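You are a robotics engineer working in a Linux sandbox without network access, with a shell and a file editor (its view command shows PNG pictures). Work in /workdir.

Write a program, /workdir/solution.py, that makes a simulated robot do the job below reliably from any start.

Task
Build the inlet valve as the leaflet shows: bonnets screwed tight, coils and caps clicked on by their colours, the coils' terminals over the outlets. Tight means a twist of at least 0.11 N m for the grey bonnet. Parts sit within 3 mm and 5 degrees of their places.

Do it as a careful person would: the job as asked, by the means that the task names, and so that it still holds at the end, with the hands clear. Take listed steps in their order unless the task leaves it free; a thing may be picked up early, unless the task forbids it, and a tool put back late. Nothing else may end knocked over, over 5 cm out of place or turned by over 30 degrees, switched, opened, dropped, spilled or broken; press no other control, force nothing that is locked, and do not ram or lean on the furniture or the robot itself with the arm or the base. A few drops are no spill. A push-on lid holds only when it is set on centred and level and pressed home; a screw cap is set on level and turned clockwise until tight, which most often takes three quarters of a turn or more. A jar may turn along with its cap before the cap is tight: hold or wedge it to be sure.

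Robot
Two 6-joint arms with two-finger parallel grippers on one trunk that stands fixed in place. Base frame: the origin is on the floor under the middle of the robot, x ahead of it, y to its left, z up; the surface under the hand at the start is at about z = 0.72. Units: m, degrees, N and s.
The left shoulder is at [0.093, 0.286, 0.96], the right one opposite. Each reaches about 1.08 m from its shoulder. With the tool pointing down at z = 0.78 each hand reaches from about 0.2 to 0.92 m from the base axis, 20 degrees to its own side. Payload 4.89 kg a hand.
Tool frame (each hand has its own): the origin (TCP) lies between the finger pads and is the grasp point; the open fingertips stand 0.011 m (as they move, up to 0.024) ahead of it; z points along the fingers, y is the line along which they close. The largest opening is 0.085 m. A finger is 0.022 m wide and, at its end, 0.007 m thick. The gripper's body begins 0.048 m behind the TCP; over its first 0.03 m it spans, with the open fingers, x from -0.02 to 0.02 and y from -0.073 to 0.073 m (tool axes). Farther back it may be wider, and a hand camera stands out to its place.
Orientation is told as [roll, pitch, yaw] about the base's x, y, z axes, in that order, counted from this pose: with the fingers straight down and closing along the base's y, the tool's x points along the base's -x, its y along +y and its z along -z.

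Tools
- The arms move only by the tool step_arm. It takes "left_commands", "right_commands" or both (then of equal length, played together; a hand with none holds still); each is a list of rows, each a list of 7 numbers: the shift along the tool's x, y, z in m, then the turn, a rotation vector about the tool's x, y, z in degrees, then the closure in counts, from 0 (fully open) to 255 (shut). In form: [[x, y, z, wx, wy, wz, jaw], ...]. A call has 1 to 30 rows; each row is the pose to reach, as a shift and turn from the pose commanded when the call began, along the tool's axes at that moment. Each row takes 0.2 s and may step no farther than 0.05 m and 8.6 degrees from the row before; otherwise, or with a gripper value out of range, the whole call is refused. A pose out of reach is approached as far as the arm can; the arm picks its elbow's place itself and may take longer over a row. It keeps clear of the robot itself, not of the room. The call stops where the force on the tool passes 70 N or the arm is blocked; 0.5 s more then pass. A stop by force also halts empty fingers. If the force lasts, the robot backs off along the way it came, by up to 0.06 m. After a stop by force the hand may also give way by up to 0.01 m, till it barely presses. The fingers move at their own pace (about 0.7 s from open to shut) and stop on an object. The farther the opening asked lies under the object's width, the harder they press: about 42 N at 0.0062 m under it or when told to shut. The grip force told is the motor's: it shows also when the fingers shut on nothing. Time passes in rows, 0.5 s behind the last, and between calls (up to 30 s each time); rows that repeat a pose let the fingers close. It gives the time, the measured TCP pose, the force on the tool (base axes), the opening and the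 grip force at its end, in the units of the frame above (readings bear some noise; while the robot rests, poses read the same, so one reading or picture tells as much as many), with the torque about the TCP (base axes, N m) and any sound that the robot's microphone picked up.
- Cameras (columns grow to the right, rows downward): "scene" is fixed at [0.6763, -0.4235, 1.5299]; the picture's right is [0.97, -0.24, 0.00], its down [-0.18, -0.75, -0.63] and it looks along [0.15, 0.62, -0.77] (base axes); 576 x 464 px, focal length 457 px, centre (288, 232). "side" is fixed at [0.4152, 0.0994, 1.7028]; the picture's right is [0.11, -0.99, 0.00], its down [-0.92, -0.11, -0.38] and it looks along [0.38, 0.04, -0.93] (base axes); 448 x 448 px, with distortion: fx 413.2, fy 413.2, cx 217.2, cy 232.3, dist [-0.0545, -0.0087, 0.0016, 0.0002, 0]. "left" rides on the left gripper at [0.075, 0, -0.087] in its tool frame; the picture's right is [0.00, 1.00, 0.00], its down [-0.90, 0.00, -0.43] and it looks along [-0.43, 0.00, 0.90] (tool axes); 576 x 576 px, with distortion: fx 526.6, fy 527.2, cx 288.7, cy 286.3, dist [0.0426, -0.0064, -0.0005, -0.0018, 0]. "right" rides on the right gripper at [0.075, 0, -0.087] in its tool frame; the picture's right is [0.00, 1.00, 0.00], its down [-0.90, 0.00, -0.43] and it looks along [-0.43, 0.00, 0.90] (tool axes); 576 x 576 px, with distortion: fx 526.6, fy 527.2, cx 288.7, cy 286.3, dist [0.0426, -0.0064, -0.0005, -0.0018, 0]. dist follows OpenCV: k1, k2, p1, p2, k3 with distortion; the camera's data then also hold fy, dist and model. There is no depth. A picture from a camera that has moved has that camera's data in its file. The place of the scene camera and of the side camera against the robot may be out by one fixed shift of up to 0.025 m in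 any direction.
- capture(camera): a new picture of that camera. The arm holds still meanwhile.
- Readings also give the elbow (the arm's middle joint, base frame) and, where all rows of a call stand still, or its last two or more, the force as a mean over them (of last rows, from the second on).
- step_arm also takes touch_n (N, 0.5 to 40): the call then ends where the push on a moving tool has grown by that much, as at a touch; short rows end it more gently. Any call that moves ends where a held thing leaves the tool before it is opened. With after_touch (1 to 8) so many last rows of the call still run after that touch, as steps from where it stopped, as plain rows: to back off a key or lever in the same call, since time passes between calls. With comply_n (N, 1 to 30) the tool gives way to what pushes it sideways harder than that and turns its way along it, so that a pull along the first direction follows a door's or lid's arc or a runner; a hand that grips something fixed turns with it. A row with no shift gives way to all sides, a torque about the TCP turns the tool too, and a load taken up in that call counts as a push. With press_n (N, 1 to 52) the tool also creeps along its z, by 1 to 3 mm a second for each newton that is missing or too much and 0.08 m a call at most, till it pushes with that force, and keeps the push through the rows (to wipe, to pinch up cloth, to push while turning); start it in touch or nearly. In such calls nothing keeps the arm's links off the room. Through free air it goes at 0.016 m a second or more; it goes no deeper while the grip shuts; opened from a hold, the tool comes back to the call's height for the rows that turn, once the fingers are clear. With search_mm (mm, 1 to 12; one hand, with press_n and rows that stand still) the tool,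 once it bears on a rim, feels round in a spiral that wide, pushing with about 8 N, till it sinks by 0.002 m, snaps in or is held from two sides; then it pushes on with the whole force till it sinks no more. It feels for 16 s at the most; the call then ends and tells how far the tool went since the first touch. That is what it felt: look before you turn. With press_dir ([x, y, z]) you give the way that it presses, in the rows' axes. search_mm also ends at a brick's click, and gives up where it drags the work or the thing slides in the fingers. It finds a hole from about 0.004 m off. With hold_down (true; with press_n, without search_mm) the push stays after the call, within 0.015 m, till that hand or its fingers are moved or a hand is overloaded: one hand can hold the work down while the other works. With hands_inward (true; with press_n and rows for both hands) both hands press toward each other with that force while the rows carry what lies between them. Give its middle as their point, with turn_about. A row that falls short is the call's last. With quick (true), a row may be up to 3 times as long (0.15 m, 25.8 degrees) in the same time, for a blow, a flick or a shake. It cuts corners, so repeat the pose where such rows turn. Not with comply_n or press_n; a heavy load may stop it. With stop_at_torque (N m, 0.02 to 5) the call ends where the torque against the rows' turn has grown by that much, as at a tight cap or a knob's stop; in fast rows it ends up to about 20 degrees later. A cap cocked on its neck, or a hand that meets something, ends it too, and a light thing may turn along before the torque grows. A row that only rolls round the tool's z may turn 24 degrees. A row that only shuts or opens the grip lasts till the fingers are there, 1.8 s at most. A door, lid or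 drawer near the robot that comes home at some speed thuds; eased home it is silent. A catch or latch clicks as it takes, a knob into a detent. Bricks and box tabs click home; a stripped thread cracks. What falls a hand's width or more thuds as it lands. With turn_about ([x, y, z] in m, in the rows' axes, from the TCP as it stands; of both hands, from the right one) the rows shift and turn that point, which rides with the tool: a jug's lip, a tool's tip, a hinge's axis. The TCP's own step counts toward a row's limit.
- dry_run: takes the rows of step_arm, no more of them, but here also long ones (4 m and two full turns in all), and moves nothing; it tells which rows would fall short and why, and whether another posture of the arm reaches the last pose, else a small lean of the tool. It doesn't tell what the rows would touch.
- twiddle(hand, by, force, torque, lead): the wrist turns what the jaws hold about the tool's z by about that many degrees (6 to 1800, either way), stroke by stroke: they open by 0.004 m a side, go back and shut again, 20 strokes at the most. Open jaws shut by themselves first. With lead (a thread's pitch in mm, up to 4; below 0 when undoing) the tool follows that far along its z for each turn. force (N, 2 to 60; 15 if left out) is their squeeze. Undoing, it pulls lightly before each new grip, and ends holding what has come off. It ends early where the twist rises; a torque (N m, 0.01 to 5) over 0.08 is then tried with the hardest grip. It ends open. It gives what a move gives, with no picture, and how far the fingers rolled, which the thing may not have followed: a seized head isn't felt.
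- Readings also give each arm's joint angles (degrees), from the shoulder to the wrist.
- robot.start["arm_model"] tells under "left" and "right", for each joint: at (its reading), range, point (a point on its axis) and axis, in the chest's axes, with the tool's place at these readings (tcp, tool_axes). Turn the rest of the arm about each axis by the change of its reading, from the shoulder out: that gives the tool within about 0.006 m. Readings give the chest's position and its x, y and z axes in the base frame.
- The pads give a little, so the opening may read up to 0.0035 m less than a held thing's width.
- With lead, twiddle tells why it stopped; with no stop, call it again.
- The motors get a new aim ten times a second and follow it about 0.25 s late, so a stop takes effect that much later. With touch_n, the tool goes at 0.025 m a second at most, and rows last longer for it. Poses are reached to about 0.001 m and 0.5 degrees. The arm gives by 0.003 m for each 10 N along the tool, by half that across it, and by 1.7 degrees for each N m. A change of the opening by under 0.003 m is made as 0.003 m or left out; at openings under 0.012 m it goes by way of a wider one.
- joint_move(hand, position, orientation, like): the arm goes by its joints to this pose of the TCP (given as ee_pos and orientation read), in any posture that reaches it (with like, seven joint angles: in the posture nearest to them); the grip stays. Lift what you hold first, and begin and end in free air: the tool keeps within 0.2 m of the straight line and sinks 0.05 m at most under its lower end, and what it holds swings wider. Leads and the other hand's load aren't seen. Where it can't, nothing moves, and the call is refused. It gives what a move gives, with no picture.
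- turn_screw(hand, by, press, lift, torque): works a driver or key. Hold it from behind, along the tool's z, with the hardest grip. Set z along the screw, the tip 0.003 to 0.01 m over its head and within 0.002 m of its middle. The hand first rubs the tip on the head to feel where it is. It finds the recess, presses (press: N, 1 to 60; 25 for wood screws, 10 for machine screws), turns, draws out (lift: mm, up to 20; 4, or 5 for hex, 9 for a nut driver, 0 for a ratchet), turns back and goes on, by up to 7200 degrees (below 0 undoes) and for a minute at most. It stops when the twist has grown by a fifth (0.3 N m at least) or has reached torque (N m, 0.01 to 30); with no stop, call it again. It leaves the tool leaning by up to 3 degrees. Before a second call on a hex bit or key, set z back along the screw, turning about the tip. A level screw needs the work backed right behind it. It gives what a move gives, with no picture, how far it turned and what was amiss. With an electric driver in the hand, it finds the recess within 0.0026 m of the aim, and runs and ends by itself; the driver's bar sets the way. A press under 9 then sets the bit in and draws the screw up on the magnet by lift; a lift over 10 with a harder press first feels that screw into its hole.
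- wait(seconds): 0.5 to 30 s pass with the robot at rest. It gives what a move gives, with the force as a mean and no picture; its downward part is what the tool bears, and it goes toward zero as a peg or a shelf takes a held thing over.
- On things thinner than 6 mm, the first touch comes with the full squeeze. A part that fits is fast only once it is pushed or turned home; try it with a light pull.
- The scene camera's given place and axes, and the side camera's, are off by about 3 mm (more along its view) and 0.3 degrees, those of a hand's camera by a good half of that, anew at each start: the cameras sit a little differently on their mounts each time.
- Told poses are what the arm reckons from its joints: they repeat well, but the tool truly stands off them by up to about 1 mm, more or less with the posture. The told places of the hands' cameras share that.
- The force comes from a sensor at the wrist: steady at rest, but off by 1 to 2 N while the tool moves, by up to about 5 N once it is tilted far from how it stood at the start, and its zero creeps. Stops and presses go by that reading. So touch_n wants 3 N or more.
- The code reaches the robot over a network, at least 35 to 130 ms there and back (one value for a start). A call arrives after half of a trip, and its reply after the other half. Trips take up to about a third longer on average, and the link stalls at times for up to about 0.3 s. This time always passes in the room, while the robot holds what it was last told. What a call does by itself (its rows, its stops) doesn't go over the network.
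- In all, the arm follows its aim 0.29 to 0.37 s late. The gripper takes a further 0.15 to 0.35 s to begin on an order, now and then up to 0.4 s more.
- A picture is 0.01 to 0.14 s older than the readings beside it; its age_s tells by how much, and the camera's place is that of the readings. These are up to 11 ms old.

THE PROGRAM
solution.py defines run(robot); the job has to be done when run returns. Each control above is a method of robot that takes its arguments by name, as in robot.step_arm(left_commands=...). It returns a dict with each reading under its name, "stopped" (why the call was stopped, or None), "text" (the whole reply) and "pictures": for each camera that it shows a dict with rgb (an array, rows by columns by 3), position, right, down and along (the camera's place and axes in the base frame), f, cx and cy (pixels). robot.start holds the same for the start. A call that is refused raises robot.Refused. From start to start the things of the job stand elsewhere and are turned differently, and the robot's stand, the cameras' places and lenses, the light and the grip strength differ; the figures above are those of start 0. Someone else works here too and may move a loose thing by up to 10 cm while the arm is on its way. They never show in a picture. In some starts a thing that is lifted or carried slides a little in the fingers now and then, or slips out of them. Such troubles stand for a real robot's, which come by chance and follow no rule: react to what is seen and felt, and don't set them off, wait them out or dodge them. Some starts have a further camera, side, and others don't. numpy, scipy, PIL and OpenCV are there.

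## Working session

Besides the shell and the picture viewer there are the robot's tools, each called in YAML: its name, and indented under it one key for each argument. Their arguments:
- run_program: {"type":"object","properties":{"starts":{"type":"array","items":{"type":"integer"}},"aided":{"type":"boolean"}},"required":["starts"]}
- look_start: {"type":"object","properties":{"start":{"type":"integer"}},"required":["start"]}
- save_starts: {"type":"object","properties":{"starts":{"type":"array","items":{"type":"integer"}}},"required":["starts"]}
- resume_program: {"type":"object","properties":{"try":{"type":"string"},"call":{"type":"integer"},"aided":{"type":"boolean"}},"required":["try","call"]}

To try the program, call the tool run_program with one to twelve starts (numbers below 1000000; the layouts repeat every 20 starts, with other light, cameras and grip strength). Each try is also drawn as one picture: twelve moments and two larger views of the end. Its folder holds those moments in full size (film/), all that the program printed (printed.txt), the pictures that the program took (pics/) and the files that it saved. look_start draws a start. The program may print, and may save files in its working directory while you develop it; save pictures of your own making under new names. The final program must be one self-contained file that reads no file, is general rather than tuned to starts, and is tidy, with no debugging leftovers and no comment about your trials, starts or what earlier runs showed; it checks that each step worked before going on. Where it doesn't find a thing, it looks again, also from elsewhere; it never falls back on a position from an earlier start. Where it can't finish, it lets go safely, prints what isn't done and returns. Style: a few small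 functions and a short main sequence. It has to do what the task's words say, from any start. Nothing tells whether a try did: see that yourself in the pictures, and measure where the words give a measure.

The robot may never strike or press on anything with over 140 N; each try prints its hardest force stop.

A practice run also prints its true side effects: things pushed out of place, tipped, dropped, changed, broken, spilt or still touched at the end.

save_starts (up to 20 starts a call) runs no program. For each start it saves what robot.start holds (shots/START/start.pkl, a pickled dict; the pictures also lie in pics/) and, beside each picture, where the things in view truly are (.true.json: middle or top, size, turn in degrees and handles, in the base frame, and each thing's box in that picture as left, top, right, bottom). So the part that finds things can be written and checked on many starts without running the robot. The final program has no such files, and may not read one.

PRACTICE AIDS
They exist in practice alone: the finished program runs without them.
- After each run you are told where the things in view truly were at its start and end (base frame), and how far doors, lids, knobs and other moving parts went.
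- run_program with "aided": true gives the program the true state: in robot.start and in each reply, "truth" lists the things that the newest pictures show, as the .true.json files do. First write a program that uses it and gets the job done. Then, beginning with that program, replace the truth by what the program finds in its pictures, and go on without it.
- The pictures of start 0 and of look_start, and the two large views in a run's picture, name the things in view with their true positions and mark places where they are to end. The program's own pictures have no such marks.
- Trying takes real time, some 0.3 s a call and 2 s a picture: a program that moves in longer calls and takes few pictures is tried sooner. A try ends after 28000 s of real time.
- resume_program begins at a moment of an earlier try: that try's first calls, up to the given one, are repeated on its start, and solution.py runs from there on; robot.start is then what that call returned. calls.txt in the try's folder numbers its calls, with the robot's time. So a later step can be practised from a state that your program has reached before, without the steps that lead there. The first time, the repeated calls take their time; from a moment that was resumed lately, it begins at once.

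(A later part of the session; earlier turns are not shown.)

run_program:
  starts: [152,153,154,155,156,157,158,159]

```text
start 152: the program ran to its end; ended at 1376 s after 503 calls; force stops 0; side effects: none; picture: runs/026_start152/film.png
truly, at the start (base frame, m): black diaphragm middle [0.663, 0.153, 0.733], turned 32.0 degrees; steel plunger middle [0.606, 0.034, 0.735], turned -5.0 degrees; black diaphragm middle [0.715, 0.371, 0.729], turned 63.0 degrees; steel plunger middle [0.66, 0.201, 0.735], turned 160.0 degrees; black diaphragm middle [0.676, 0.274, 0.737], turned -36.0 degrees; steel plunger middle [0.525, 0.271, 0.735], turned -95.0 degrees; orange inlet strainer middle [0.785, -0.318, 0.741], turned -175.0 degrees; orange inlet strainer middle [0.647, -0.141, 0.729], turned -92.0 degrees; grey bonnet middle [0.899, 0.12, 0.742], turned 53.0 degrees; red coil middle [0.841, -0.282, 0.741], turned -90.0 degrees; grey bonnet middle [0.838, 0.212, 0.754], turned -90.0 degrees; yellow coil middle [0.87, -0.088, 0.741], turned -170.0 degrees; grey bonnet middle [0.839, 0.359, 0.734], turned -106.0 degrees; blue coil middle [0.841, -0.212, 0.741], turned -90.0 degrees; red inlet cap middle [0.714, -0.259, 0.742], turned -177.0 degrees; blue inlet cap middle [0.611, -0.134, 0.734], turned 91.0 degrees
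truly, at the end (base frame, m): black diaphragm middle [0.741, -0.063, 0.765], turned 44.0 degrees; black diaphragm middle [0.741, 0.064, 0.765], turned 165.0 degrees; steel plunger middle [0.742, 0.001, 0.78], turned 26.0 degrees; black diaphragm middle [0.741, 0.001, 0.765], turned 69.0 degrees; steel plunger middle [0.741, -0.063, 0.78], turned 130.0 degrees; orange inlet strainer middle [0.793, 0.033, 0.767], turned 90.0 degrees; orange inlet strainer middle [0.793, -0.032, 0.767], turned -90.0 degrees; grey bonnet middle [0.741, 0.001, 0.782], turned -131.0 degrees; red coil middle [0.734, 0.065, 0.793], turned -91.0 degrees; grey bonnet middle [0.741, 0.065, 0.782], turned 30.0 degrees; yellow coil middle [0.734, 0.001, 0.793], turned -90.0 degrees; grey bonnet middle [0.741, -0.063, 0.782], turned -58.0 degrees; blue coil middle [0.734, -0.063, 0.793], turned -89.0 degrees; red inlet cap middle [0.793, 0.033, 0.772], turned 78.0 degrees; blue inlet cap middle [0.793, -0.031, 0.772], turned -148.0 degrees; yellow t-shirt middle [0.816, -0.482, 0.752], its own corners (two of the hem, then the upper outer ends) [[0.82, -0.561, 0.721], [0.812, -0.489, 0.721], [0.914, -0.433, 0.721], [0.739, -0.537, 0.721]], the middle of its top edge [0.838, -0.398, 0.725], 20% lying open
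orange strainer: none is at hand

start 153: the program ran to its end; ended at 1236 s after 428 calls; force stops 0; side effects: none; picture: runs/026_start153/film.png
truly, at the start (base frame, m): black diaphragm middle [0.618, 0.123, 0.729], turned 67.0 degrees; steel plunger middle [0.698, 0.149, 0.743], turned -166.0 degrees; black diaphragm middle [0.621, 0.249, 0.729], turned -67.0 degrees; steel plunger middle [0.716, 0.309, 0.743], turned -60.0 degrees; black diaphragm middle [0.699, 0.39, 0.729], turned 108.0 degrees; steel plunger middle [0.754, 0.297, 0.743], turned -36.0 degrees; orange inlet strainer middle [0.754, -0.309, 0.741], turned 19.0 degrees; orange inlet strainer middle [0.608, -0.178, 0.733], turned -77.0 degrees; grey bonnet middle [0.832, 0.14, 0.754], turned -90.0 degrees; red coil middle [0.841, -0.282, 0.741], turned -90.0 degrees; grey bonnet middle [0.807, 0.26, 0.742], turned -2.0 degrees; yellow coil middle [0.879, -0.121, 0.741], turned -145.0 degrees; grey bonnet middle [0.802, 0.372, 0.734], turned -88.0 degrees; blue coil middle [0.841, -0.212, 0.741], turned -90.0 degrees; red inlet cap middle [0.648, -0.265, 0.736], turned 92.0 degrees; blue inlet cap middle [0.698, -0.194, 0.742], turned 13.0 degrees
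truly, at the end (base frame, m): black diaphragm middle [0.741, 0.064, 0.765], turned -66.0 degrees; steel plunger middle [0.742, -0.063, 0.78], turned 59.0 degrees; black diaphragm middle [0.741, -0.063, 0.765], turned 146.0 degrees; black diaphragm middle [0.741, 0.0, 0.765], turned -163.0 degrees; orange inlet strainer middle [0.793, -0.032, 0.767], turned -90.0 degrees; orange inlet strainer middle [0.793, 0.033, 0.767], turned -90.0 degrees; grey bonnet middle [0.741, 0.065, 0.782], turned 159.0 degrees; red coil middle [0.734, 0.065, 0.793], turned -90.0 degrees; grey bonnet middle [0.741, -0.063, 0.782], turned 39.0 degrees; yellow coil middle [0.734, 0.001, 0.793], turned -90.0 degrees; grey bonnet middle [0.741, 0.001, 0.782], turned 67.0 degrees; blue coil middle [0.734, -0.063, 0.793], turned -90.0 degrees; red inlet cap middle [0.793, 0.033, 0.772], turned -124.0 degrees; blue inlet cap middle [0.793, -0.031, 0.772], turned 132.0 degrees; yellow t-shirt middle [0.816, -0.482, 0.752], its own corners (two of the hem, then the upper outer ends) [[0.82, -0.561, 0.721], [0.812, -0.489, 0.721], [0.914, -0.433, 0.721], [0.739, -0.537, 0.721]], the middle of its top edge [0.838, -0.398, 0.725], 20% lying open

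start 154: the program ran to its end; ended at 1431 s after 503 calls; force stops 0; side effects: none; picture: runs/026_start154/film.png
truly, at the start (base frame, m): black diaphragm middle [0.69, 0.183, 0.729], turned -32.0 degrees; steel plunger middle [0.764, 0.241, 0.743], turned -134.0 degrees; black diaphragm middle [0.848, 0.369, 0.737], turned 142.0 degrees; steel plunger middle [0.612, 0.302, 0.735], turned 2.0 degrees; black diaphragm middle [0.687, 0.449, 0.729], turned 68.0 degrees; steel plunger middle [0.744, 0.347, 0.743], turned -70.0 degrees; orange inlet strainer middle [0.674, 0.037, 0.733], turned 76.0 degrees; orange inlet strainer middle [0.567, -0.083, 0.733], turned -52.0 degrees; grey bonnet middle [0.939, 0.236, 0.742], turned -3.0 degrees; red coil middle [0.891, -0.182, 0.741], turned -90.0 degrees; grey bonnet middle [0.888, 0.312, 0.754], turned -90.0 degrees; yellow coil middle [0.941, 0.057, 0.741], turned 155.0 degrees; grey bonnet middle [0.853, 0.444, 0.738], turned -144.0 degrees; blue coil middle [0.935, -0.115, 0.741], turned -161.0 degrees; red inlet cap middle [0.767, -0.159, 0.742], turned -171.0 degrees; blue inlet cap middle [0.706, -0.055, 0.738], turned 133.0 degrees
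truly, at the end (base frame, m): black diaphragm middle [0.791, 0.163, 0.765], turned 165.0 degrees; black diaphragm middle [0.791, 0.035, 0.765], turned 128.0 degrees; steel plunger middle [0.791, 0.163, 0.78], turned -133.0 degrees; black diaphragm middle [0.791, 0.099, 0.765], turned -82.0 degrees; steel plunger middle [0.791, 0.035, 0.78], turned 155.0 degrees; orange inlet strainer middle [0.843, 0.131, 0.767], turned -90.0 degrees; orange inlet strainer middle [0.843, 0.067, 0.767], turned -90.0 degrees; grey bonnet middle [0.791, 0.099, 0.782], turned -167.0 degrees; red coil middle [0.784, 0.163, 0.793], turned -90.0 degrees; grey bonnet middle [0.791, 0.163, 0.782], turned 123.0 degrees; yellow coil middle [0.784, 0.099, 0.793], turned -90.0 degrees; grey bonnet middle [0.791, 0.035, 0.782], turned 168.0 degrees; blue coil middle [0.784, 0.035, 0.793], turned -90.0 degrees; red inlet cap middle [0.843, 0.131, 0.772], turned -7.0 degrees; blue inlet cap middle [0.843, 0.067, 0.772], turned 134.0 degrees
black diaphragm: it has moved

start 155: the program ran to its end; ended at 1203 s after 431 calls; force stops 0; side effects: none; picture: runs/026_start155/film.png
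truly, at the start (base frame, m): black diaphragm middle [0.689, 0.259, 0.737], turned 167.0 degrees; steel plunger middle [0.619, 0.211, 0.735], turned -32.0 degrees; black diaphragm middle [0.58, 0.317, 0.729], turned -65.0 degrees; steel plunger middle [0.843, 0.439, 0.735], turned -68.0 degrees; black diaphragm middle [0.597, 0.407, 0.729], turned 155.0 degrees; steel plunger middle [0.667, 0.435, 0.735], turned -12.0 degrees; orange inlet strainer middle [0.771, -0.182, 0.741], turned -70.0 degrees; orange inlet strainer middle [0.716, -0.252, 0.733], turned -57.0 degrees; grey bonnet middle [0.893, 0.252, 0.742], turned -28.0 degrees; red coil middle [0.828, -0.234, 0.74], turned -94.0 degrees; grey bonnet middle [0.838, 0.312, 0.754], turned -90.0 degrees; yellow coil middle [0.883, 0.01, 0.741], turned -32.0 degrees; grey bonnet middle [0.748, 0.411, 0.742], turned -64.0 degrees; blue coil middle [0.841, -0.112, 0.741], turned -90.0 degrees; red inlet cap middle [0.676, -0.095, 0.742], turned 70.0 degrees; blue inlet cap middle [0.716, -0.035, 0.742], turned 176.0 degrees
truly, at the end (base frame, m): black diaphragm middle [0.74, 0.036, 0.765], turned 29.0 degrees; steel plunger middle [0.74, 0.165, 0.78], turned -137.0 degrees; black diaphragm middle [0.74, 0.1, 0.765], turned 165.0 degrees; steel plunger middle [0.741, 0.036, 0.78], turned 142.0 degrees; black diaphragm middle [0.74, 0.165, 0.765], turned 4.0 degrees; steel plunger middle [0.741, 0.1, 0.78], turned -162.0 degrees; orange inlet strainer middle [0.792, 0.132, 0.767], turned -91.0 degrees; orange inlet strainer middle [0.792, 0.068, 0.767], turned -90.0 degrees; grey bonnet middle [0.74, 0.036, 0.782], turned -47.0 degrees; red coil middle [0.733, 0.164, 0.793], turned -90.0 degrees; grey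 bonnet middle [0.74, 0.1, 0.782], turned 137.0 degrees; yellow coil middle [0.733, 0.1, 0.793], turned -89.0 degrees; grey bonnet middle [0.74, 0.164, 0.782], turned 139.0 degrees; blue coil middle [0.733, 0.036, 0.793], turned -90.0 degrees; red inlet cap middle [0.792, 0.132, 0.772], turned 132.0 degrees; blue inlet cap middle [0.792, 0.068, 0.772], turned 176.0 degrees

start 156: the program ran to its end; ended at 1177 s after 425 calls; force stops 0; side effects: none; picture: runs/026_start156/film.png
truly, at the start (base frame, m): black diaphragm middle [0.664, 0.086, 0.737], turned 28.0 degrees; steel plunger middle [0.613, 0.108, 0.735], turned -152.0 degrees; black diaphragm middle [0.672, 0.182, 0.737], turned -135.0 degrees; steel plunger middle [0.604, 0.224, 0.725], turned -80.0 degrees; black diaphragm middle [0.569, 0.247, 0.729], turned -132.0 degrees; steel plunger middle [0.79, 0.215, 0.743], turned -54.0 degrees; orange inlet strainer middle [0.646, -0.34, 0.741], turned 56.0 degrees; orange inlet strainer middle [0.653, -0.407, 0.733], turned 58.0 degrees; grey bonnet middle [0.854, 0.065, 0.742], turned -81.0 degrees; red coil middle [0.794, -0.389, 0.739], turned -124.0 degrees; grey bonnet middle [0.788, 0.162, 0.754], turned -90.0 degrees; yellow coil middle [0.791, -0.192, 0.741], turned -90.0 degrees; grey bonnet middle [0.737, 0.279, 0.738], turned 27.0 degrees; blue coil middle [0.791, -0.262, 0.741], turned -90.0 degrees; red inlet cap middle [0.646, -0.292, 0.742], turned -96.0 degrees; blue inlet cap middle [0.567, -0.277, 0.734], turned 15.0 degrees
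truly, at the end (base frame, m): black diaphragm middle [0.691, -0.113, 0.765], turned 88.0 degrees; steel plunger middle [0.692, 0.015, 0.78], turned 73.0 degrees; black diaphragm middle [0.692, -0.049, 0.765], turned 89.0 degrees; black diaphragm middle [0.692, 0.015, 0.765], turned -17.0 degrees; steel plunger middle [0.691, -0.113, 0.78], turned 156.0 degrees; orange inlet strainer middle [0.743, -0.081, 0.767], turned -90.0 degrees; grey bonnet middle [0.691, -0.113, 0.782], turned -56.0 degrees; red coil middle [0.684, 0.015, 0.793], turned -90.0 degrees; grey bonnet middle [0.691, 0.015, 0.782], turned 158.0 degrees; yellow coil middle [0.684, -0.049, 0.793], turned -90.0 degrees; grey bonnet middle [0.691, -0.049, 0.782], turned -75.0 degrees; blue coil middle [0.684, -0.113, 0.793], turned -90.0 degrees; red inlet cap middle [0.743, -0.017, 0.772], turned 39.0 degrees; blue inlet cap middle [0.743, -0.081, 0.772], turned -106.0 degrees; yellow t-shirt middle [0.766, -0.532, 0.752], its own corners (two of the hem, then the upper outer ends) [[0.77, -0.611, 0.721], [0.762, -0.539, 0.721], [0.864, -0.483, 0.721], [0.689, -0.587, 0.721]], the middle of its top edge [0.789, -0.448, 0.725], 20% lying open

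start 157: the program ran to its end; ended at 1245 s after 453 calls; force stops 0; side effects: none; picture: runs/026_start157/film.png
truly, at the start (base frame, m): black diaphragm middle [0.618, 0.139, 0.729], turned -151.0 degrees; steel plunger middle [0.663, 0.196, 0.735], turned 10.0 degrees; black diaphragm middle [0.778, 0.431, 0.729], turned 100.0 degrees; steel plunger middle [0.678, 0.286, 0.743], turned -171.0 degrees; black diaphragm middle [0.655, 0.413, 0.729], turned 167.0 degrees; steel plunger middle [0.614, 0.285, 0.735], turned 150.0 degrees; orange inlet strainer middle [0.627, -0.178, 0.733], turned 144.0 degrees; orange inlet strainer middle [0.594, -0.271, 0.733], turned -71.0 degrees; grey bonnet middle [0.885, 0.066, 0.742], turned 54.0 degrees; red coil middle [0.817, -0.259, 0.741], turned -52.0 degrees; grey bonnet middle [0.838, 0.262, 0.754], turned -90.0 degrees; yellow coil middle [0.902, -0.072, 0.741], turned 41.0 degrees; grey bonnet middle [0.832, 0.334, 0.754], turned -90.0 degrees; blue coil middle [0.841, -0.162, 0.741], turned -90.0 degrees; red inlet cap middle [0.611, -0.082, 0.734], turned -110.0 degrees; blue inlet cap middle [0.725, -0.085, 0.742], turned 174.0 degrees
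truly, at the end (base frame, m): black diaphragm middle [0.741, 0.115, 0.765], turned 89.0 degrees; black diaphragm middle [0.741, -0.013, 0.765], turned -172.0 degrees; steel plunger middle [0.741, -0.013, 0.78], turned 38.0 degrees; black diaphragm middle [0.74, 0.051, 0.765], turned -101.0 degrees; orange inlet strainer middle [0.793, 0.019, 0.767], turned 90.0 degrees; orange inlet strainer middle [0.792, 0.083, 0.767], turned -90.0 degrees; grey bonnet middle [0.741, 0.115, 0.782], turned 4.0 degrees; red coil middle [0.734, 0.115, 0.793], turned -90.0 degrees; grey bonnet middle [0.741, -0.013, 0.782], turned 21.0 degrees; yellow coil middle [0.734, 0.051, 0.793], turned -90.0 degrees; grey bonnet middle [0.741, 0.051, 0.782], turned 140.0 degrees; blue coil middle [0.734, -0.013, 0.793], turned -90.0 degrees; red inlet cap middle [0.793, 0.083, 0.772], turned -5.0 degrees; blue inlet cap middle [0.793, 0.019, 0.772], turned 99.0 degrees; yellow t-shirt middle [0.816, -0.432, 0.752], its own corners (two of the hem, then the upper outer ends) [[0.82, -0.511, 0.721], [0.812, -0.439, 0.721], [0.914, -0.383, 0.721], [0.739, -0.487, 0.721]], the middle of its top edge [0.838, -0.348, 0.725], 20% lying open
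red cap: the jaws missed it

start 158: the program ran to its end; ended at 2220 s after 786 calls; force stops 0; side effects: none; picture: runs/026_start158/film.png
truly, at the start (base frame, m): black diaphragm middle [0.764, 0.133, 0.737], turned 17.0 degrees; steel plunger middle [0.652, 0.128, 0.735], turned -18.0 degrees; black diaphragm middle [0.756, 0.188, 0.737], turned -44.0 degrees; steel plunger middle [0.895, 0.366, 0.735], turned 2.0 degrees; black diaphragm middle [0.669, 0.359, 0.729], turned 130.0 degrees; steel plunger middle [0.737, 0.286, 0.743], turned 99.0 degrees; orange inlet strainer middle [0.695, -0.211, 0.729], turned 84.0 degrees; orange inlet strainer middle [0.597, -0.204, 0.733], turned -111.0 degrees; grey bonnet middle [0.939, 0.083, 0.742], turned 139.0 degrees; red coil middle [0.877, -0.337, 0.74], turned 161.0 degrees; grey bonnet middle [0.888, 0.212, 0.754], turned -90.0 degrees; yellow coil middle [0.891, -0.142, 0.741], turned -90.0 degrees; grey bonnet middle [0.819, 0.307, 0.742], turned -40.0 degrees; blue coil middle [0.958, -0.19, 0.741], turned -112.0 degrees; red inlet cap middle [0.791, -0.273, 0.742], turned 149.0 degrees; blue inlet cap middle [0.758, -0.134, 0.742], turned 69.0 degrees
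truly, at the end (base frame, m): black diaphragm middle [0.792, -0.063, 0.765], turned 78.0 degrees; steel plunger middle [0.792, 0.064, 0.78], turned 102.0 degrees; black diaphragm middle [0.792, 0.0, 0.765], turned -164.0 degrees; steel plunger middle [0.792, -0.063, 0.78], turned 92.0 degrees; black diaphragm middle [0.792, 0.064, 0.765], turned -123.0 degrees; steel plunger middle [0.792, 0.0, 0.78], turned -171.0 degrees; orange inlet strainer middle [0.843, -0.031, 0.767], turned -90.0 degrees; orange inlet strainer middle [0.843, 0.032, 0.767], turned 90.0 degrees; grey bonnet middle [0.791, -0.064, 0.782], turned -101.0 degrees; red coil middle [0.784, 0.064, 0.793], turned -90.0 degrees; grey bonnet middle [0.791, 0.064, 0.782], turned 21.0 degrees; yellow coil middle [0.784, 0.0, 0.793], turned -90.0 degrees; grey bonnet middle [0.791, 0.0, 0.782], turned -171.0 degrees; blue coil middle [0.784, -0.064, 0.793], turned -90.0 degrees; red inlet cap middle [0.843, 0.032, 0.772], turned -165.0 degrees; blue inlet cap middle [0.843, -0.032, 0.772], turned -157.0 degrees
yellow coil: it slipped out
yellow coil: it slipped out
yellow coil: it slipped out
yellow coil: it slipped out

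start 159: the program ran to its end; ended at 1236 s after 432 calls; force stops 0; side effects: none; picture: runs/026_start159/film.png
truly, at the start (base frame, m): black diaphragm middle [0.723, 0.128, 0.737], turned 21.0 degrees; steel plunger middle [0.624, 0.123, 0.735], turned 11.0 degrees; black diaphragm middle [0.551, 0.255, 0.729], turned -67.0 degrees; steel plunger middle [0.751, 0.293, 0.743], turned 137.0 degrees; black diaphragm middle [0.834, 0.383, 0.729], turned -148.0 degrees; steel plunger middle [0.611, 0.214, 0.735], turned 100.0 degrees; orange inlet strainer middle [0.652, -0.294, 0.729], turned -82.0 degrees; orange inlet strainer middle [0.648, 0.015, 0.733], turned 114.0 degrees; grey bonnet middle [0.889, 0.05, 0.742], turned 167.0 degrees; red coil middle [0.819, -0.346, 0.738], turned -77.0 degrees; grey bonnet middle [0.838, 0.212, 0.754], turned -90.0 degrees; yellow coil middle [0.877, -0.123, 0.741], turned 156.0 degrees; grey bonnet middle [0.853, 0.31, 0.742], turned -146.0 degrees; blue coil middle [0.894, -0.209, 0.741], turned 142.0 degrees; red inlet cap middle [0.689, -0.222, 0.742], turned 28.0 degrees; blue inlet cap middle [0.623, -0.083, 0.734], turned 77.0 degrees
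truly, at the end (base frame, m): black diaphragm middle [0.741, -0.065, 0.765], turned 72.0 degrees; steel plunger middle [0.741, -0.065, 0.78], turned 116.0 degrees; black diaphragm middle [0.742, 0.063, 0.765], turned 39.0 degrees; steel plunger middle [0.742, 0.063, 0.78], turned 2.0 degrees; black diaphragm middle [0.741, -0.001, 0.765], turned 66.0 degrees; steel plunger middle [0.741, -0.001, 0.78], turned -171.0 degrees; orange inlet strainer middle [0.793, -0.033, 0.767], turned 90.0 degrees; orange inlet strainer middle [0.793, 0.031, 0.767], turned 90.0 degrees; grey bonnet middle [0.741, 0.063, 0.782], turned -177.0 degrees; red coil middle [0.734, 0.063, 0.793], turned -90.0 degrees; grey bonnet middle [0.741, -0.001, 0.782], turned 4.0 degrees; yellow coil middle [0.734, -0.001, 0.793], turned -90.0 degrees; grey bonnet middle [0.741, -0.065, 0.782], turned 166.0 degrees; blue coil middle [0.734, -0.065, 0.793], turned -90.0 degrees; red inlet cap middle [0.793, 0.031, 0.772], turned -78.0 degrees; blue inlet cap middle [0.793, -0.033, 0.772], turned -163.0 degrees
```

```bash
cd /workdir && sed -n 420,880p solution.py
```

```text
            continue
        slide = np.float32(view.project(middle + shifts) - view.project(middle))[:, None]
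        doubled = np.c_[normals[:, 0] ** 2 - normals[:, 1] ** 2, 2 * normals.prod(1)]
        grain = sample(view.coarse_grain if len(shifts) > 1 else view.grain, np.float32(pixels) + slide)
        score = grain.reshape(len(shifts), -1) @ doubled.ravel() / len(pixels)
        if colour:
            pixels, inside = spread_of(shape, colour, frame, view)
            signs = np.where(inside, 1 / max(inside.sum(), 1), -1 / max((~inside).sum(), 1))
            score = (score + (sample(view.tint(colour), np.float32(pixels) + slide) @ signs if len(signs) else 0)) / 2
        total, weight = total + shown * score, weight + shown
    return total / max(weight, 0.4)


def edge_gaps(shape, frame, view, span):
    """For a shape's edge points: the pixels to the picture's edge, how they change, a weight."""
    points, pixels, normals, _ = view.edges(shape, frame)
    if not len(points):
        return points, points, np.zeros(0), np.zeros(0)
    slopes = np.stack([((view.project(points + way) - pixels) * normals).sum(1) for way in np.eye(3)], 1)
    span = max(1.5, span * np.median(norm(slopes, axis=1)))
    steps = np.arange(-int(4 * span) - 8, int(4 * span) + 9) / 4
    profile = sample(view.rgb, pixels[:, None] + normals[:, None] * steps[:, None])
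    contrast = norm(profile[:, 8:] - profile[:, :-8], axis=2) / (profile.mean((1, 2))[:, None] + 25)
    peaks = contrast[:, 1:-1] * (contrast[:, 1:-1] >= np.maximum(contrast[:, 2:], contrast[:, :-2]))
    best = (np.minimum(peaks, 0.3) * np.exp(-(steps[5:-5] / span) ** 2)).argmax(1)
    gaps = steps[5:-5][best]
    return points, slopes, gaps, ramp(peaks[np.arange(len(best)), best], 0.04, 0.2)


def settle(shape, frame, views, give, spans=(3, 2, 1.3, 0.8, 0.5), mount_give=(0,) * 6):
    """Draws a pose onto the pictures' edges.

    give is how far it may be out along and about its own axes, mount_give the same for the camera
    on its mount; the views' mounts are corrected in place."""
    scale, moved = np.r_[give, mount_give].astype(float), np.zeros(12)
    for span in spans:
        rows, gaps, weights = [], [], []
        middle = frame @ shift(*shape.centre)
        for view in views:
            points, slopes, gap, weight = edge_gaps(shape, frame, view, span)
            rows.append(np.hstack([sign * block @ about[:3, :3] for sign, about in ((1, middle), (-1, view.pose))
                                   for block in (slopes, np.radians(np.cross(points - about[:3, 3], slopes)))]))
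            gaps.append(gap)
            weights.append(weight)
        rows, gaps, weights, step = np.vstack(rows) * scale, np.hstack(gaps), np.hstack(weights), np.zeros(12)
        for tolerance in (3 * span, 2 * span, 1.2 * span):
            pull = rows.T * weights / (1 + ((rows @ step - gaps) / tolerance) ** 2) / 4
            step = np.linalg.solve(pull @ rows + np.eye(12), pull @ gaps - moved)
        moved, step = moved + step, step * scale
        frame = middle @ pose(step[:3], step[3:6]) @ shift(*-shape.centre)
        for view in views:
            view.mount = view.mount @ pose(step[6:9], step[9:])
    return frame


def find_mat(views):
    """The valve's frame, roughly, from where the green mat lies."""
    points = grid(np.arange(200, 1400, 8), np.arange(-800, 800, 8), [TABLE_Z])
    green = np.max([view.shows(points) * sample(view.tint('green'), view.project(points)[None])[0]
                    for view in views], 0).reshape(200, -1)
    patch, angles = grid(*[np.arange(-400, 401, 8)] * 2), range(-44, 45, 4)
    covers = [cv2.filter2D(green, -1, 1.0 * (Shape(box(*MAT[3:5], -1, 1)).distance(
        apply(turn(z=-angle), patch)) < 0).reshape(101, 101), borderType=cv2.BORDER_CONSTANT) for angle in angles]
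    angle, spot = divmod(np.argmax(covers), len(points))
    return pose(points[spot], (0, 0, angles[angle])) @ shift(-MAT[0])


# ---------------------------------------------------------------- finding

DOUBTFUL, LIKELY, CERTAIN = 0.36, 0.5, 0.7      # scores of a match
BIAS_BY_TILT = (0, 0.01, 120, 150), (0.04, 0, 0, -0.02)


def best_match(shape, colour, frames, views, shifts):
    """(score, pose) for each of some poses at its best shift, the best first."""
    scores = [match(shape, colour, frame, views, shifts) for frame in frames]
    return sorted([(score.max(), shift(*shifts[score.argmax()]) @ frame) for score, frame in zip(scores, frames)],
                  key=lambda found: -found[0])


def calibrate(valve, views):
    """Fits the valve, at its known height, together with how the camera sits on its mount."""
    valve = settle(VALVE_MARKS, valve, views[:1], (5, 5, 0, 0, 0, 3), mount_give=(0, 0, 5, 0, 0, 0))
    rows, seen = [0.2 * np.eye(5)[2:]], [np.zeros(3)]
    for view in views:
        view.mount = views[0].mount
        _, frame = best_match(VALVE_MARKS, None, [valve], [view], grid(*[np.arange(-12, 12.1, 0.6)] * 2))[0]
        ray = frame[:3, 3] - view.eye
        rows.append(np.c_[np.eye(2), np.c_[-np.eye(2), ray[:2] / ray[2]] @ view.pose[:3, :3]])
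        seen.append(frame[:2, 3] - valve[:2, 3])
    x, y, *offset = np.linalg.lstsq(np.vstack(rows), np.hstack(seen), rcond=None)[0]
    for view in views:
        view.mount = view.mount @ shift(*offset)
    return settle(VALVE_MARKS, shift(x, y) @ valve, views, (5, 5, 0, 0, 0, 3), (1.5, 1, 0.7, 0.5, 0.5),
                  mount_give=(3, 3, 3, 0.4, 0.4, 0.4))


def white_of(view, valve):
    """The camera's colour cast, from the top of the white block."""
    points = apply(valve, grid(range(-12, 13, 4), [-38, -32, -26, 26, 32, 38], [BLOCK_TOP]))
    white = np.median(sample(view.rgb, view.project(points)[None])[0], 0)
    return white / white.mean()


def over(slab, valve, points):
    return (abs(apply(inv(valve), points)[..., :2] - slab[:2]) < slab[3:5]).all(-1)


def floor_under(valve, points):
    return valve[2, 3] + np.maximum(MAT_TOP * over(MAT, valve, points), PLATE_TOP * over(PLATE, valve, points))


def attitudes(kind, step, tips, spins):
    """A part's turns: upright, upside down, and tipped and spun by those angles, each headed all round."""
    frames = [turn(z=yaw) @ turn(y=flip) for flip in (0, 180) for yaw in range(0, kind.period or 1, step)]
    frames += [turn(z=yaw) @ turn(y=tip) @ turn(z=spin) for yaw, tip, spin in product(range(0, 360, step), tips, spins)]
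    if kind is PLUNGER:     # its ends are alike: the one that is up, or nearer to the robot, is its top
        return [frame for frame in frames if 9 * frame[2, 2] - frame[0, 2] > -0.01]
    return frames


@lru_cache
def rest_poses(kind):
    """The ways a part can stand or lie on the level z = 0, with its middle over the origin."""
    spins = range(0, kind.period or 1, kind.period // 4 or 1)
    return [kind.shape.resting(frame) for frame in attitudes(kind, 15, [kind.lying], spins)]


def refine(part, views, valve):
    """Fits a part near its pose: standing flat where that is as good, else leaning any way."""
    shape, colour, frame = part.kind.shape, part.colour, part.pose
    spin, spans = 10 if part.kind.period else 0, (2, 1.3, 0.8, 0.5)
    axes = np.eye(3)[:3 if spin else 2]
    for angle, step in ((14, 2.4), (10, 1.6), (6, 1), (4, 0.6)):
        nudges = [turned_about(shape.centre, angle * axis) for axis in np.r_[axes, -axes, 0 * axes[:1]]]
        _, frame = best_match(shape, colour, frame @ nudges, views, step * grid(*[range(-2, 3)] * 3))[0]
    frames = [settle(shape, start, views, (2, 2, 2, 6, 6, spin), spans) for start in (frame, part.pose)]
    flat = pose((*part.middle[:2], floor_under(valve, part.middle)), (0, 0, heading(part.pose)))
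    if tilt_of(part.pose) < 20 and part.pose[2, 3] < flat[2, 3] + 12:
        frames.append(settle(shape, flat, views, (2, 2, 0.2, 0, 0, spin), spans))
    scores = [match(shape, colour, frame, views)[0] + np.interp(tilt_of(frame), *BIAS_BY_TILT) for frame in frames]
    frame = frames[np.argmax(scores)]
    points = apply(frame, shape.creases[:, :3])
    sunk = floor_under(valve, points).min() - points[:, 2].min()
    in_valve = VALVE.distance(apply(inv(valve) @ frame, shape.centre)) < -4     # its collars look like caps
    return Part(part.kind, colour, shift(z=np.clip(sunk, 0, 1.5)) @ frame, 0 if in_valve else max(scores))


def edge_count(shape, frame, views):
    return sum(len(view.edges(shape, frame)[0]) for view in views)


def right_way_round(part, views, valve):
    """The part as it is or turned over about one of its axes, whichever its edges bear out best."""
    shape = part.kind.shape
    twins = [part.pose @ turned_about(shape.centre, 180 * axis) for axis in np.eye(4)[:, 1:]]
    twins = [settle(shape, twin, views, (1, 1, 1, 0, 0, 0), (1, 0.5)) for twin in twins[:4 if part.kind.period else 2]]
    best = np.argmax([(match(shape, None, twin, views)[0] - 0.4) * edge_count(shape, twin, views) for twin in twins])
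    return refine(Part(part.kind, part.colour, twins[best]), views, valve) if best else part


def search(sort, frames, shifts, views, valve):
    """The best fit of a sort of part near some poses, in a list that is empty if nothing fits."""
    kind, leads = sort.kind, []
    found = best_match(kind.shape, sort.colour, frames, views, shifts)
    for score, frame in found:
        if score > max(0.3, found[0][0] - 0.12) and all(norm(turn_of(inv(other) @ frame)) > 40 for other in leads):
            leads.append(frame)
    most = 8 if kind.period or any(kind.ends) else 3
    parts = [refine(Part(kind, sort.colour, frame), views, valve) for frame in leads[:most]]
    level = 0.75 * max([part.score for part in parts], default=0)
    # Of poses that fit about as well, the one that accounts for more edges is right.
    parts.sort(key=lambda part: (level - part.score) * edge_count(kind.shape, part.pose, views))
    return [right_way_round(part, views, valve) if any(kind.ends) else part for part in parts[:1]]


def search_resting(sort, point, views, valve):
    """Seeks a part that stands or lies on the bench near a point."""
    shifts = grid(*[np.linspace(-0.5, 0.5, 17) * (sort.kind.shape.radius + 8)] * 2)
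    shifts[:, 2] = floor_under(valve, point + shifts) - valve[2, 3]
    views = [view for view in views if view.shows(point + shifts).any()]
    return search(sort, shift(*point[:2], valve[2, 3]) @ rest_poses(sort.kind), shifts, views, valve)


def search_perched(part, views, valve):
    """Seeks a part that has caught on the valve: as it is thought to lie, and turned any way near there."""
    turns = attitudes(part.kind, 20, range(18, 180, 18), range(0, part.kind.period or 1, 30))
    frames = shift(*part.middle) @ turns @ shift(*-part.kind.shape.centre)
    shifts = 2.5 * grid(range(-5, 6), range(-5, 6), range(-4, 7, 2))
    return [refine(part, views, valve)] + search(part, frames, shifts, views, valve)


def overlap(part, other):
    points = 0.8 * part.kind.shape.creases[:, :3] + 0.2 * part.kind.shape.centre
    return (other.kind.shape.distance(apply(inv(other.pose) @ part.pose, points)) < -1).mean() > 0.1


def distinct(parts):
    """The fits that are good enough, less those that share their place with a better one."""
    kept = []
    for part in sorted(parts, key=lambda part: -part.score):
        if part.score > DOUBTFUL and not any(overlap(part, other) for other in kept):
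            kept.append(part)
    return kept


def on_bench(valve, point):
    """Whether a point is over the table and clear of the rag and the leaflet."""
    point = apply(inv(valve), point)
    return TABLE.distance(point - (0, 0, 40)) < -10 and RAG.distance(point) > -15 and point[0] < 255


def find_parts(wanted, views, valve, known, lost):
    """The known parts and all else that looks like a wanted one. Lost ones are also sought beside the valve."""
    parts = list(known)
    for sort in sorted({part.name: part for part in wanted}.values(), key=lambda part: part.kind is PLUNGER):
        tried = []
        for spot in np.vstack([view.spots(sort.colour, sort.kind.shape.half[0, 0]) for view in views]):
            taken = any(part.score > CERTAIN and part.kind.shape.distance(apply(inv(part.pose), spot)) < 3
                        for part in parts)
            in_bounds = sort.name in lost if over(PLATE, valve, spot) else on_bench(valve, spot)
            if in_bounds and not taken and all(norm(spot - other) > 8 for other in tried):
                tried.append(spot)
                parts += search_resting(sort, spot, views, valve)
    return distinct(parts)


# ---------------------------------------------------------------- moving

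GIVE = 0.57     # mm by which the commanded pose lies beyond the tool for each N that it pushes with


class Mishap(Exception):
    """A step did not work."""


class Arm:
    def __init__(self, robot, side):
        self.robot, self.side, self.reply = robot, side, robot.start
        self.sign = 1 if side == 'left' else -1
        self.base = 1000 * np.add(robot.start['chest position'], robot.start['arm_model'][side]['point'][0])
        self.rest = shift(470, self.sign * 560, TRAVEL_Z + 110) @ DOWN
        self.opening, self.heard = WIDE_OPEN, ''
        self.mount, self.white = np.eye(4), np.ones(3)
        self.valve = None       # where this arm's joints and camera make the valve out to be

    def read(self, name):
        return np.array(self.reply[f'{self.side}_{name}'])

    @property
    def tool(self):
        rotation = Rotation.from_euler('xyz', self.read('orientation'), degrees=True)
        return pose(1000 * self.read('ee_pos'), rotation.as_rotvec(degrees=True)) @ DOWN

    @property
    def width(self):
        return round(1000 * float(self.read('grip_width')), 1)

    @property
    def clicked(self):
        """Whether a part was heard to click on, and not to come off again."""
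        return self.heard.rfind('snap') > self.heard.rfind('pop')

    def wrist(self, tools):
        """For poses of the tool: the wrist's middle, the link that leads to it, the forearm's end."""
        middle = tools[..., :3, 3] - 242 * tools[..., :3, 2]
        x, y = middle[..., 0] - self.base[0], middle[..., 1] - self.base[1]
        swing = np.arctan2(y, x) + self.sign * np.arcsin(134 / np.maximum(np.hypot(x, y), 134))
        across = np.stack([-np.sin(swing), np.cos(swing), 0 * swing], -1)
        link = unit(np.cross(tools[..., :3, 2], across))
        return middle, link, middle - 100 * link + self.sign * 134 * across

    def roll(self, tools):
        link = self.wrist(tools)[1]
        return np.degrees(np.arctan2((link * tools[..., :3, 1]).sum(-1), -(link * tools[..., :3, 0]).sum(-1)))

    def reaches(self, tools):
        """Whether the arm gets to these poses, and straight up from them, with the hand clear of the forearm."""
        middle, _, end = self.wrist(tools)
        folded, end = ((end - middle) * tools[..., :3, 2]).sum(-1), end - self.base
        rise = np.maximum(TRAVEL_Z - tools[..., 2, 3], 0)[..., None] * (0, 0, 1)
        return ((np.maximum(norm(end, axis=-1), norm(end + rise, axis=-1)) < 810)
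                & (end[..., 0] > 240) & (folded < 100) & (abs(self.roll(tools)) < 168))

    def call(self, control, **arguments):
        try:
            self.reply = getattr(self.robot, control)(**arguments)
        except self.robot.Refused as refusal:
            raise Mishap(f'a move was refused ({refusal})') from None
        self.heard += str(self.reply.get('heard', ''))
        return self.reply

    def send(self, tools, **options):
        steps, jaw = inv(self.tool) @ np.array(tools), round(255 * (1 - self.opening / WIDE_OPEN))
        rows = [[*map(float, step[:3, 3] / 1000), *map(float, turn_of(step)), jaw] for step in steps]
        return self.call('step_arm', **{f'{self.side}_commands': rows}, **options)

    def line(self, start, goal, pace):
        """Poses a row apart on the straight way, along which the wrist rolls within its range."""
        shares, swing = np.linspace(0, 1, 200), np.cross(start[:3, 2], goal[:3, 2])
        swing = unit(swing) * np.arctan2(norm(swing), start[:3, 2] @ goal[:3, 2])
        tools = start + shares[:, None, None] * (goal - start)
        tools[:, :3, :3] = Rotation.from_rotvec(np.outer(shares, swing)).as_matrix() @ start[:3, :3]
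        rolls = np.linspace(self.roll(start), self.roll(goal), len(shares)) - self.roll(tools)
        tools[:, :3, :3] = tools[:, :3, :3] @ Rotation.from_euler('z', rolls[:, None], degrees=True).as_matrix()
        steps = inv(tools[:-1]) @ tools[1:]
        rows = np.cumsum(np.maximum(norm(steps[:, :3, 3], axis=1) / pace, norm(turn_of(steps), axis=1) / 8) + 1e-6)
        at = np.interp(np.linspace(0, rows[-1], int(rows[-1]) + 2)[1:-1], np.r_[0, rows], np.arange(len(shares)))
        return [tools[int(i)] @ pose(i % 1 * steps[int(i), :3, 3], i % 1 * turn_of(steps[int(i)])) for i in at] + [goal]

    def move(self, *goals, pace=45, **options):
        """Goes through the poses; tells whether it got there without a stop."""
        tools = [tool for start, goal in zip([self.tool, *goals], goals) for tool in self.line(start, goal, pace)]
        tools.append(goals[-1])
        return not any(self.send(tools[i:i + 22], **options)['stopped'] for i in range(0, len(tools), 22))

    def travel(self, goal):
        """Goes up, across above everything on the table, and down."""
        def raised(tool):
            return shift(z=max(0, TRAVEL_Z - tool[2, 3])) @ tool
        return self.move(raised(self.tool), raised(goal), goal)

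    def grip(self, opening):
        self.opening = float(np.clip(opening, 0, WIDE_OPEN))
        for _ in range(3):      # a soft part's first rebound can halt the jaws
            if not self.send([self.tool] * 2)['stopped']:
                break

    def press(self, force, **options):
        """Pushes along the tool with that force, then eases off."""
        self.send([self.tool] * 8, press_n=force, **options)
        push = -self.read('wrist_force') @ self.tool[:3, 2]
        if push > 3:
            self.send([self.tool @ shift(z=-GIVE * (push - 2))] * 2)

    def view(self):
        picture = self.robot.capture(camera=self.side)['pictures'][self.side]
        return View(picture, self.mount, self.white).hide([(fingers(self.width), self.tool)])

    def park(self):
        if norm(self.tool[:3, 3] - self.rest[:3, 3]) > 20:
            self.travel(self.rest)


# ---------------------------------------------------------------- planning

RUN_UP = 35                     # the straight way in to a grip
LEEWAY, LEAST_LEEWAY = 12, 5    # how much wider than the part the jaws open
MOST_LEAN = 68


class Bench:
    """The arms and what is known of the parts: loose ones in the base frame, fitted ones in the valve's."""

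    def __init__(self, robot):
        self.arms = [Arm(robot, 'left'), Arm(robot, 'right')]
        self.loose, self.fitted = [], []
        self.lost = set()           # the names of parts that may have been dropped
        self.aside = np.zeros(3)    # a direction that varies the places to look from
        self.failed = []            # the tool's poses at grips that did not work

    @property
    def wanted(self):
        return [part for part in LEAFLET if part not in self.fitted]

    def other(self, arm):
        return self.arms[arm is self.arms[0]]

    def nearest_first(self, point):
        return sorted(self.arms, key=lambda arm: norm(arm.base - point))

    def like(self, sort):
        return sorted((part for part in self.loose if part.name == sort.name), key=lambda part: -part.score)

    def short_of(self, sort):
        at_hand = [part for part in self.like(sort) if part.score > LIKELY]
        return len(at_hand) < sum(part.name == sort.name for part in self.wanted)

    def doubts(self, tools):
        """A cost for each of some poses of the tool that is like one that did not work."""
        offs = [inv(failed) @ tools for failed in self.failed]
        return 60 * sum([(norm(off[:, :3, 3], axis=1) < 20) & (norm(turn_of(off), axis=1) < 25) for off in offs],
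                        np.zeros(len(tools)))

    def built(self, arm):
        return [(VALVE, arm.valve)] + [(part.kind.shape, arm.valve @ part.pose) for part in self.fitted]

    def lookalikes(self, arm, sort):
        """The fitted parts that could be taken for a dropped one, in the base frame."""
        return [replace(part, pose=arm.valve @ part.pose) for part in self.fitted if part.colour == sort.colour]

    def lying_about(self, but=None):
        return [(part.kind.shape, part.pose) for part in self.loose if part.score > LIKELY and part is not but]

    def obstacles(self, arm, but=None):
        room = [(shape, arm.valve) for shape in (TABLE, SIDE_BENCHES, FIXTURE, LEAFLET_STAND, RAG)]
        return room + self.built(arm) + self.lying_about(but) + [(PARKED_HAND, self.other(arm).rest)]


def clearance(arm, tools, opening, things):
    """For poses of the tool: the least gap, up to 15, between hand or wrist and the things."""
    balls = hand_balls(opening)
    middle, link, end = arm.wrist(tools)
    points = np.concatenate([balls[:, :3] @ tools[:, :3, :3].transpose(0, 2, 1) + tools[:, None, :3, 3],
                             np.stack([middle - 100 * link, end], 1)], 1)
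    radii, gaps = np.r_[balls[:, 3], 76, 76] + 0 * points[..., 0], np.full(points.shape[:2], 15.0)
    for shape, frame in things:
        near = ((points - apply(frame, shape.centre)) ** 2) @ np.ones(3) < (shape.radius + radii + 15) ** 2
        gaps[near] = np.minimum(gaps[near], shape.distance(apply(inv(frame), points[near])) - radii[near])
    return gaps.min(1)


def room_to_grip(arm, tools, width, things, leeway=LEEWAY):
    """The least gap on the way in to grips and while the jaws shut; 0 where they are out of reach."""
    room = 8.0 * (arm.reaches(tools) & arm.reaches(tools @ shift(z=-RUN_UP)) & (lean_of(tools) < MOST_LEAN))
    for back, opening in [(0, width)] + [(back, width + leeway) for back in (0, RUN_UP / 2, RUN_UP)]:
        left = room > 0
        room[left] = np.minimum(room[left], clearance(arm, tools[left] @ shift(z=-back), opening, things))
    return room


@dataclass
class Grip:
    arm: Arm
    tool: np.ndarray        # in the part's frame
    width: float
    leeway: float
    cost: float


def grips_on(bench, arm, part, straight):
    """The ways in which an arm can take a part where it is, the best first. Only straight ones can fit it."""
    kind, grips = part.kind, []
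    bites = [(0, 4), (0, 6), (0, 9), (0, 13)] + [(side * (11 - bite), bite) for side in (-1, 1) for bite in (2.7, 5)]
    yaw, slant, aside, bite = np.array([(yaw, slant, *bite) for yaw in range(0, 360, 180 if kind.period else 10)
                                        for slant in ([0] if straight else range(-180, 180, 5))
                                        for bite in bites[:4 if straight else None]]).T
    for rank, (frame, width) in enumerate(kind.holds[:1 if straight else None]):
        tools = np.tile(frame, (len(yaw), 1, 1))
        tools[:, :3, :3] = frame[:3, :3] @ Rotation.from_euler('ZY', np.c_[yaw, slant + 180], degrees=True).as_matrix()
        tools[:, :, 3] += aside[:, None] * tools[:, :, 0] + (bite[:, None] - tip_depth(width)) * tools[:, :, 2]
        placed = part.pose @ tools
        skew = abs(placed[:, 2, 1])
        cost = (12 * min(rank, 2) + np.maximum(lean_of(placed), abs(slant)) + 60 * skew - 3 * bite + abs(aside)
                + 0.03 * abs(arm.roll(placed) - arm.roll(arm.tool)) + bench.doubts(placed))
        fit = np.flatnonzero((lean_of(placed) < MOST_LEAN) & (skew < (1 if kind.period or straight else 0.2)))
        fit = fit[clearance(arm, tools[fit], width + 2, [(kind.shape, np.eye(4))]) > 0.5]
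        for leeway in (LEEWAY, LEAST_LEEWAY):
            room = room_to_grip(arm, placed[fit], width, bench.obstacles(arm, but=part), leeway)
            grips += [Grip(arm, tools[i], width, leeway, cost[i] + 40 / gap + 6 * (LEEWAY - leeway))
                      for i, gap in zip(fit, room) if gap > 1]
            fit = fit[room <= 1]
    return sorted(grips, key=lambda grip: grip.cost)


def best_place(bench, grip, part, places):
    """The best of some poses at which the part can be let go from this grip, or None. Early ones are preferred."""
    arm, tools = grip.arm, places @ grip.tool
    room = room_to_grip(arm, tools, grip.width, bench.obstacles(arm, but=part))
    costs = np.linspace(0, 5, len(places)) + 40 / room.clip(0.1) + 0.05 * abs(arm.roll(tools))
    return places[room > 1][costs[room > 1].argmin()] if (room > 1).any() else None
```

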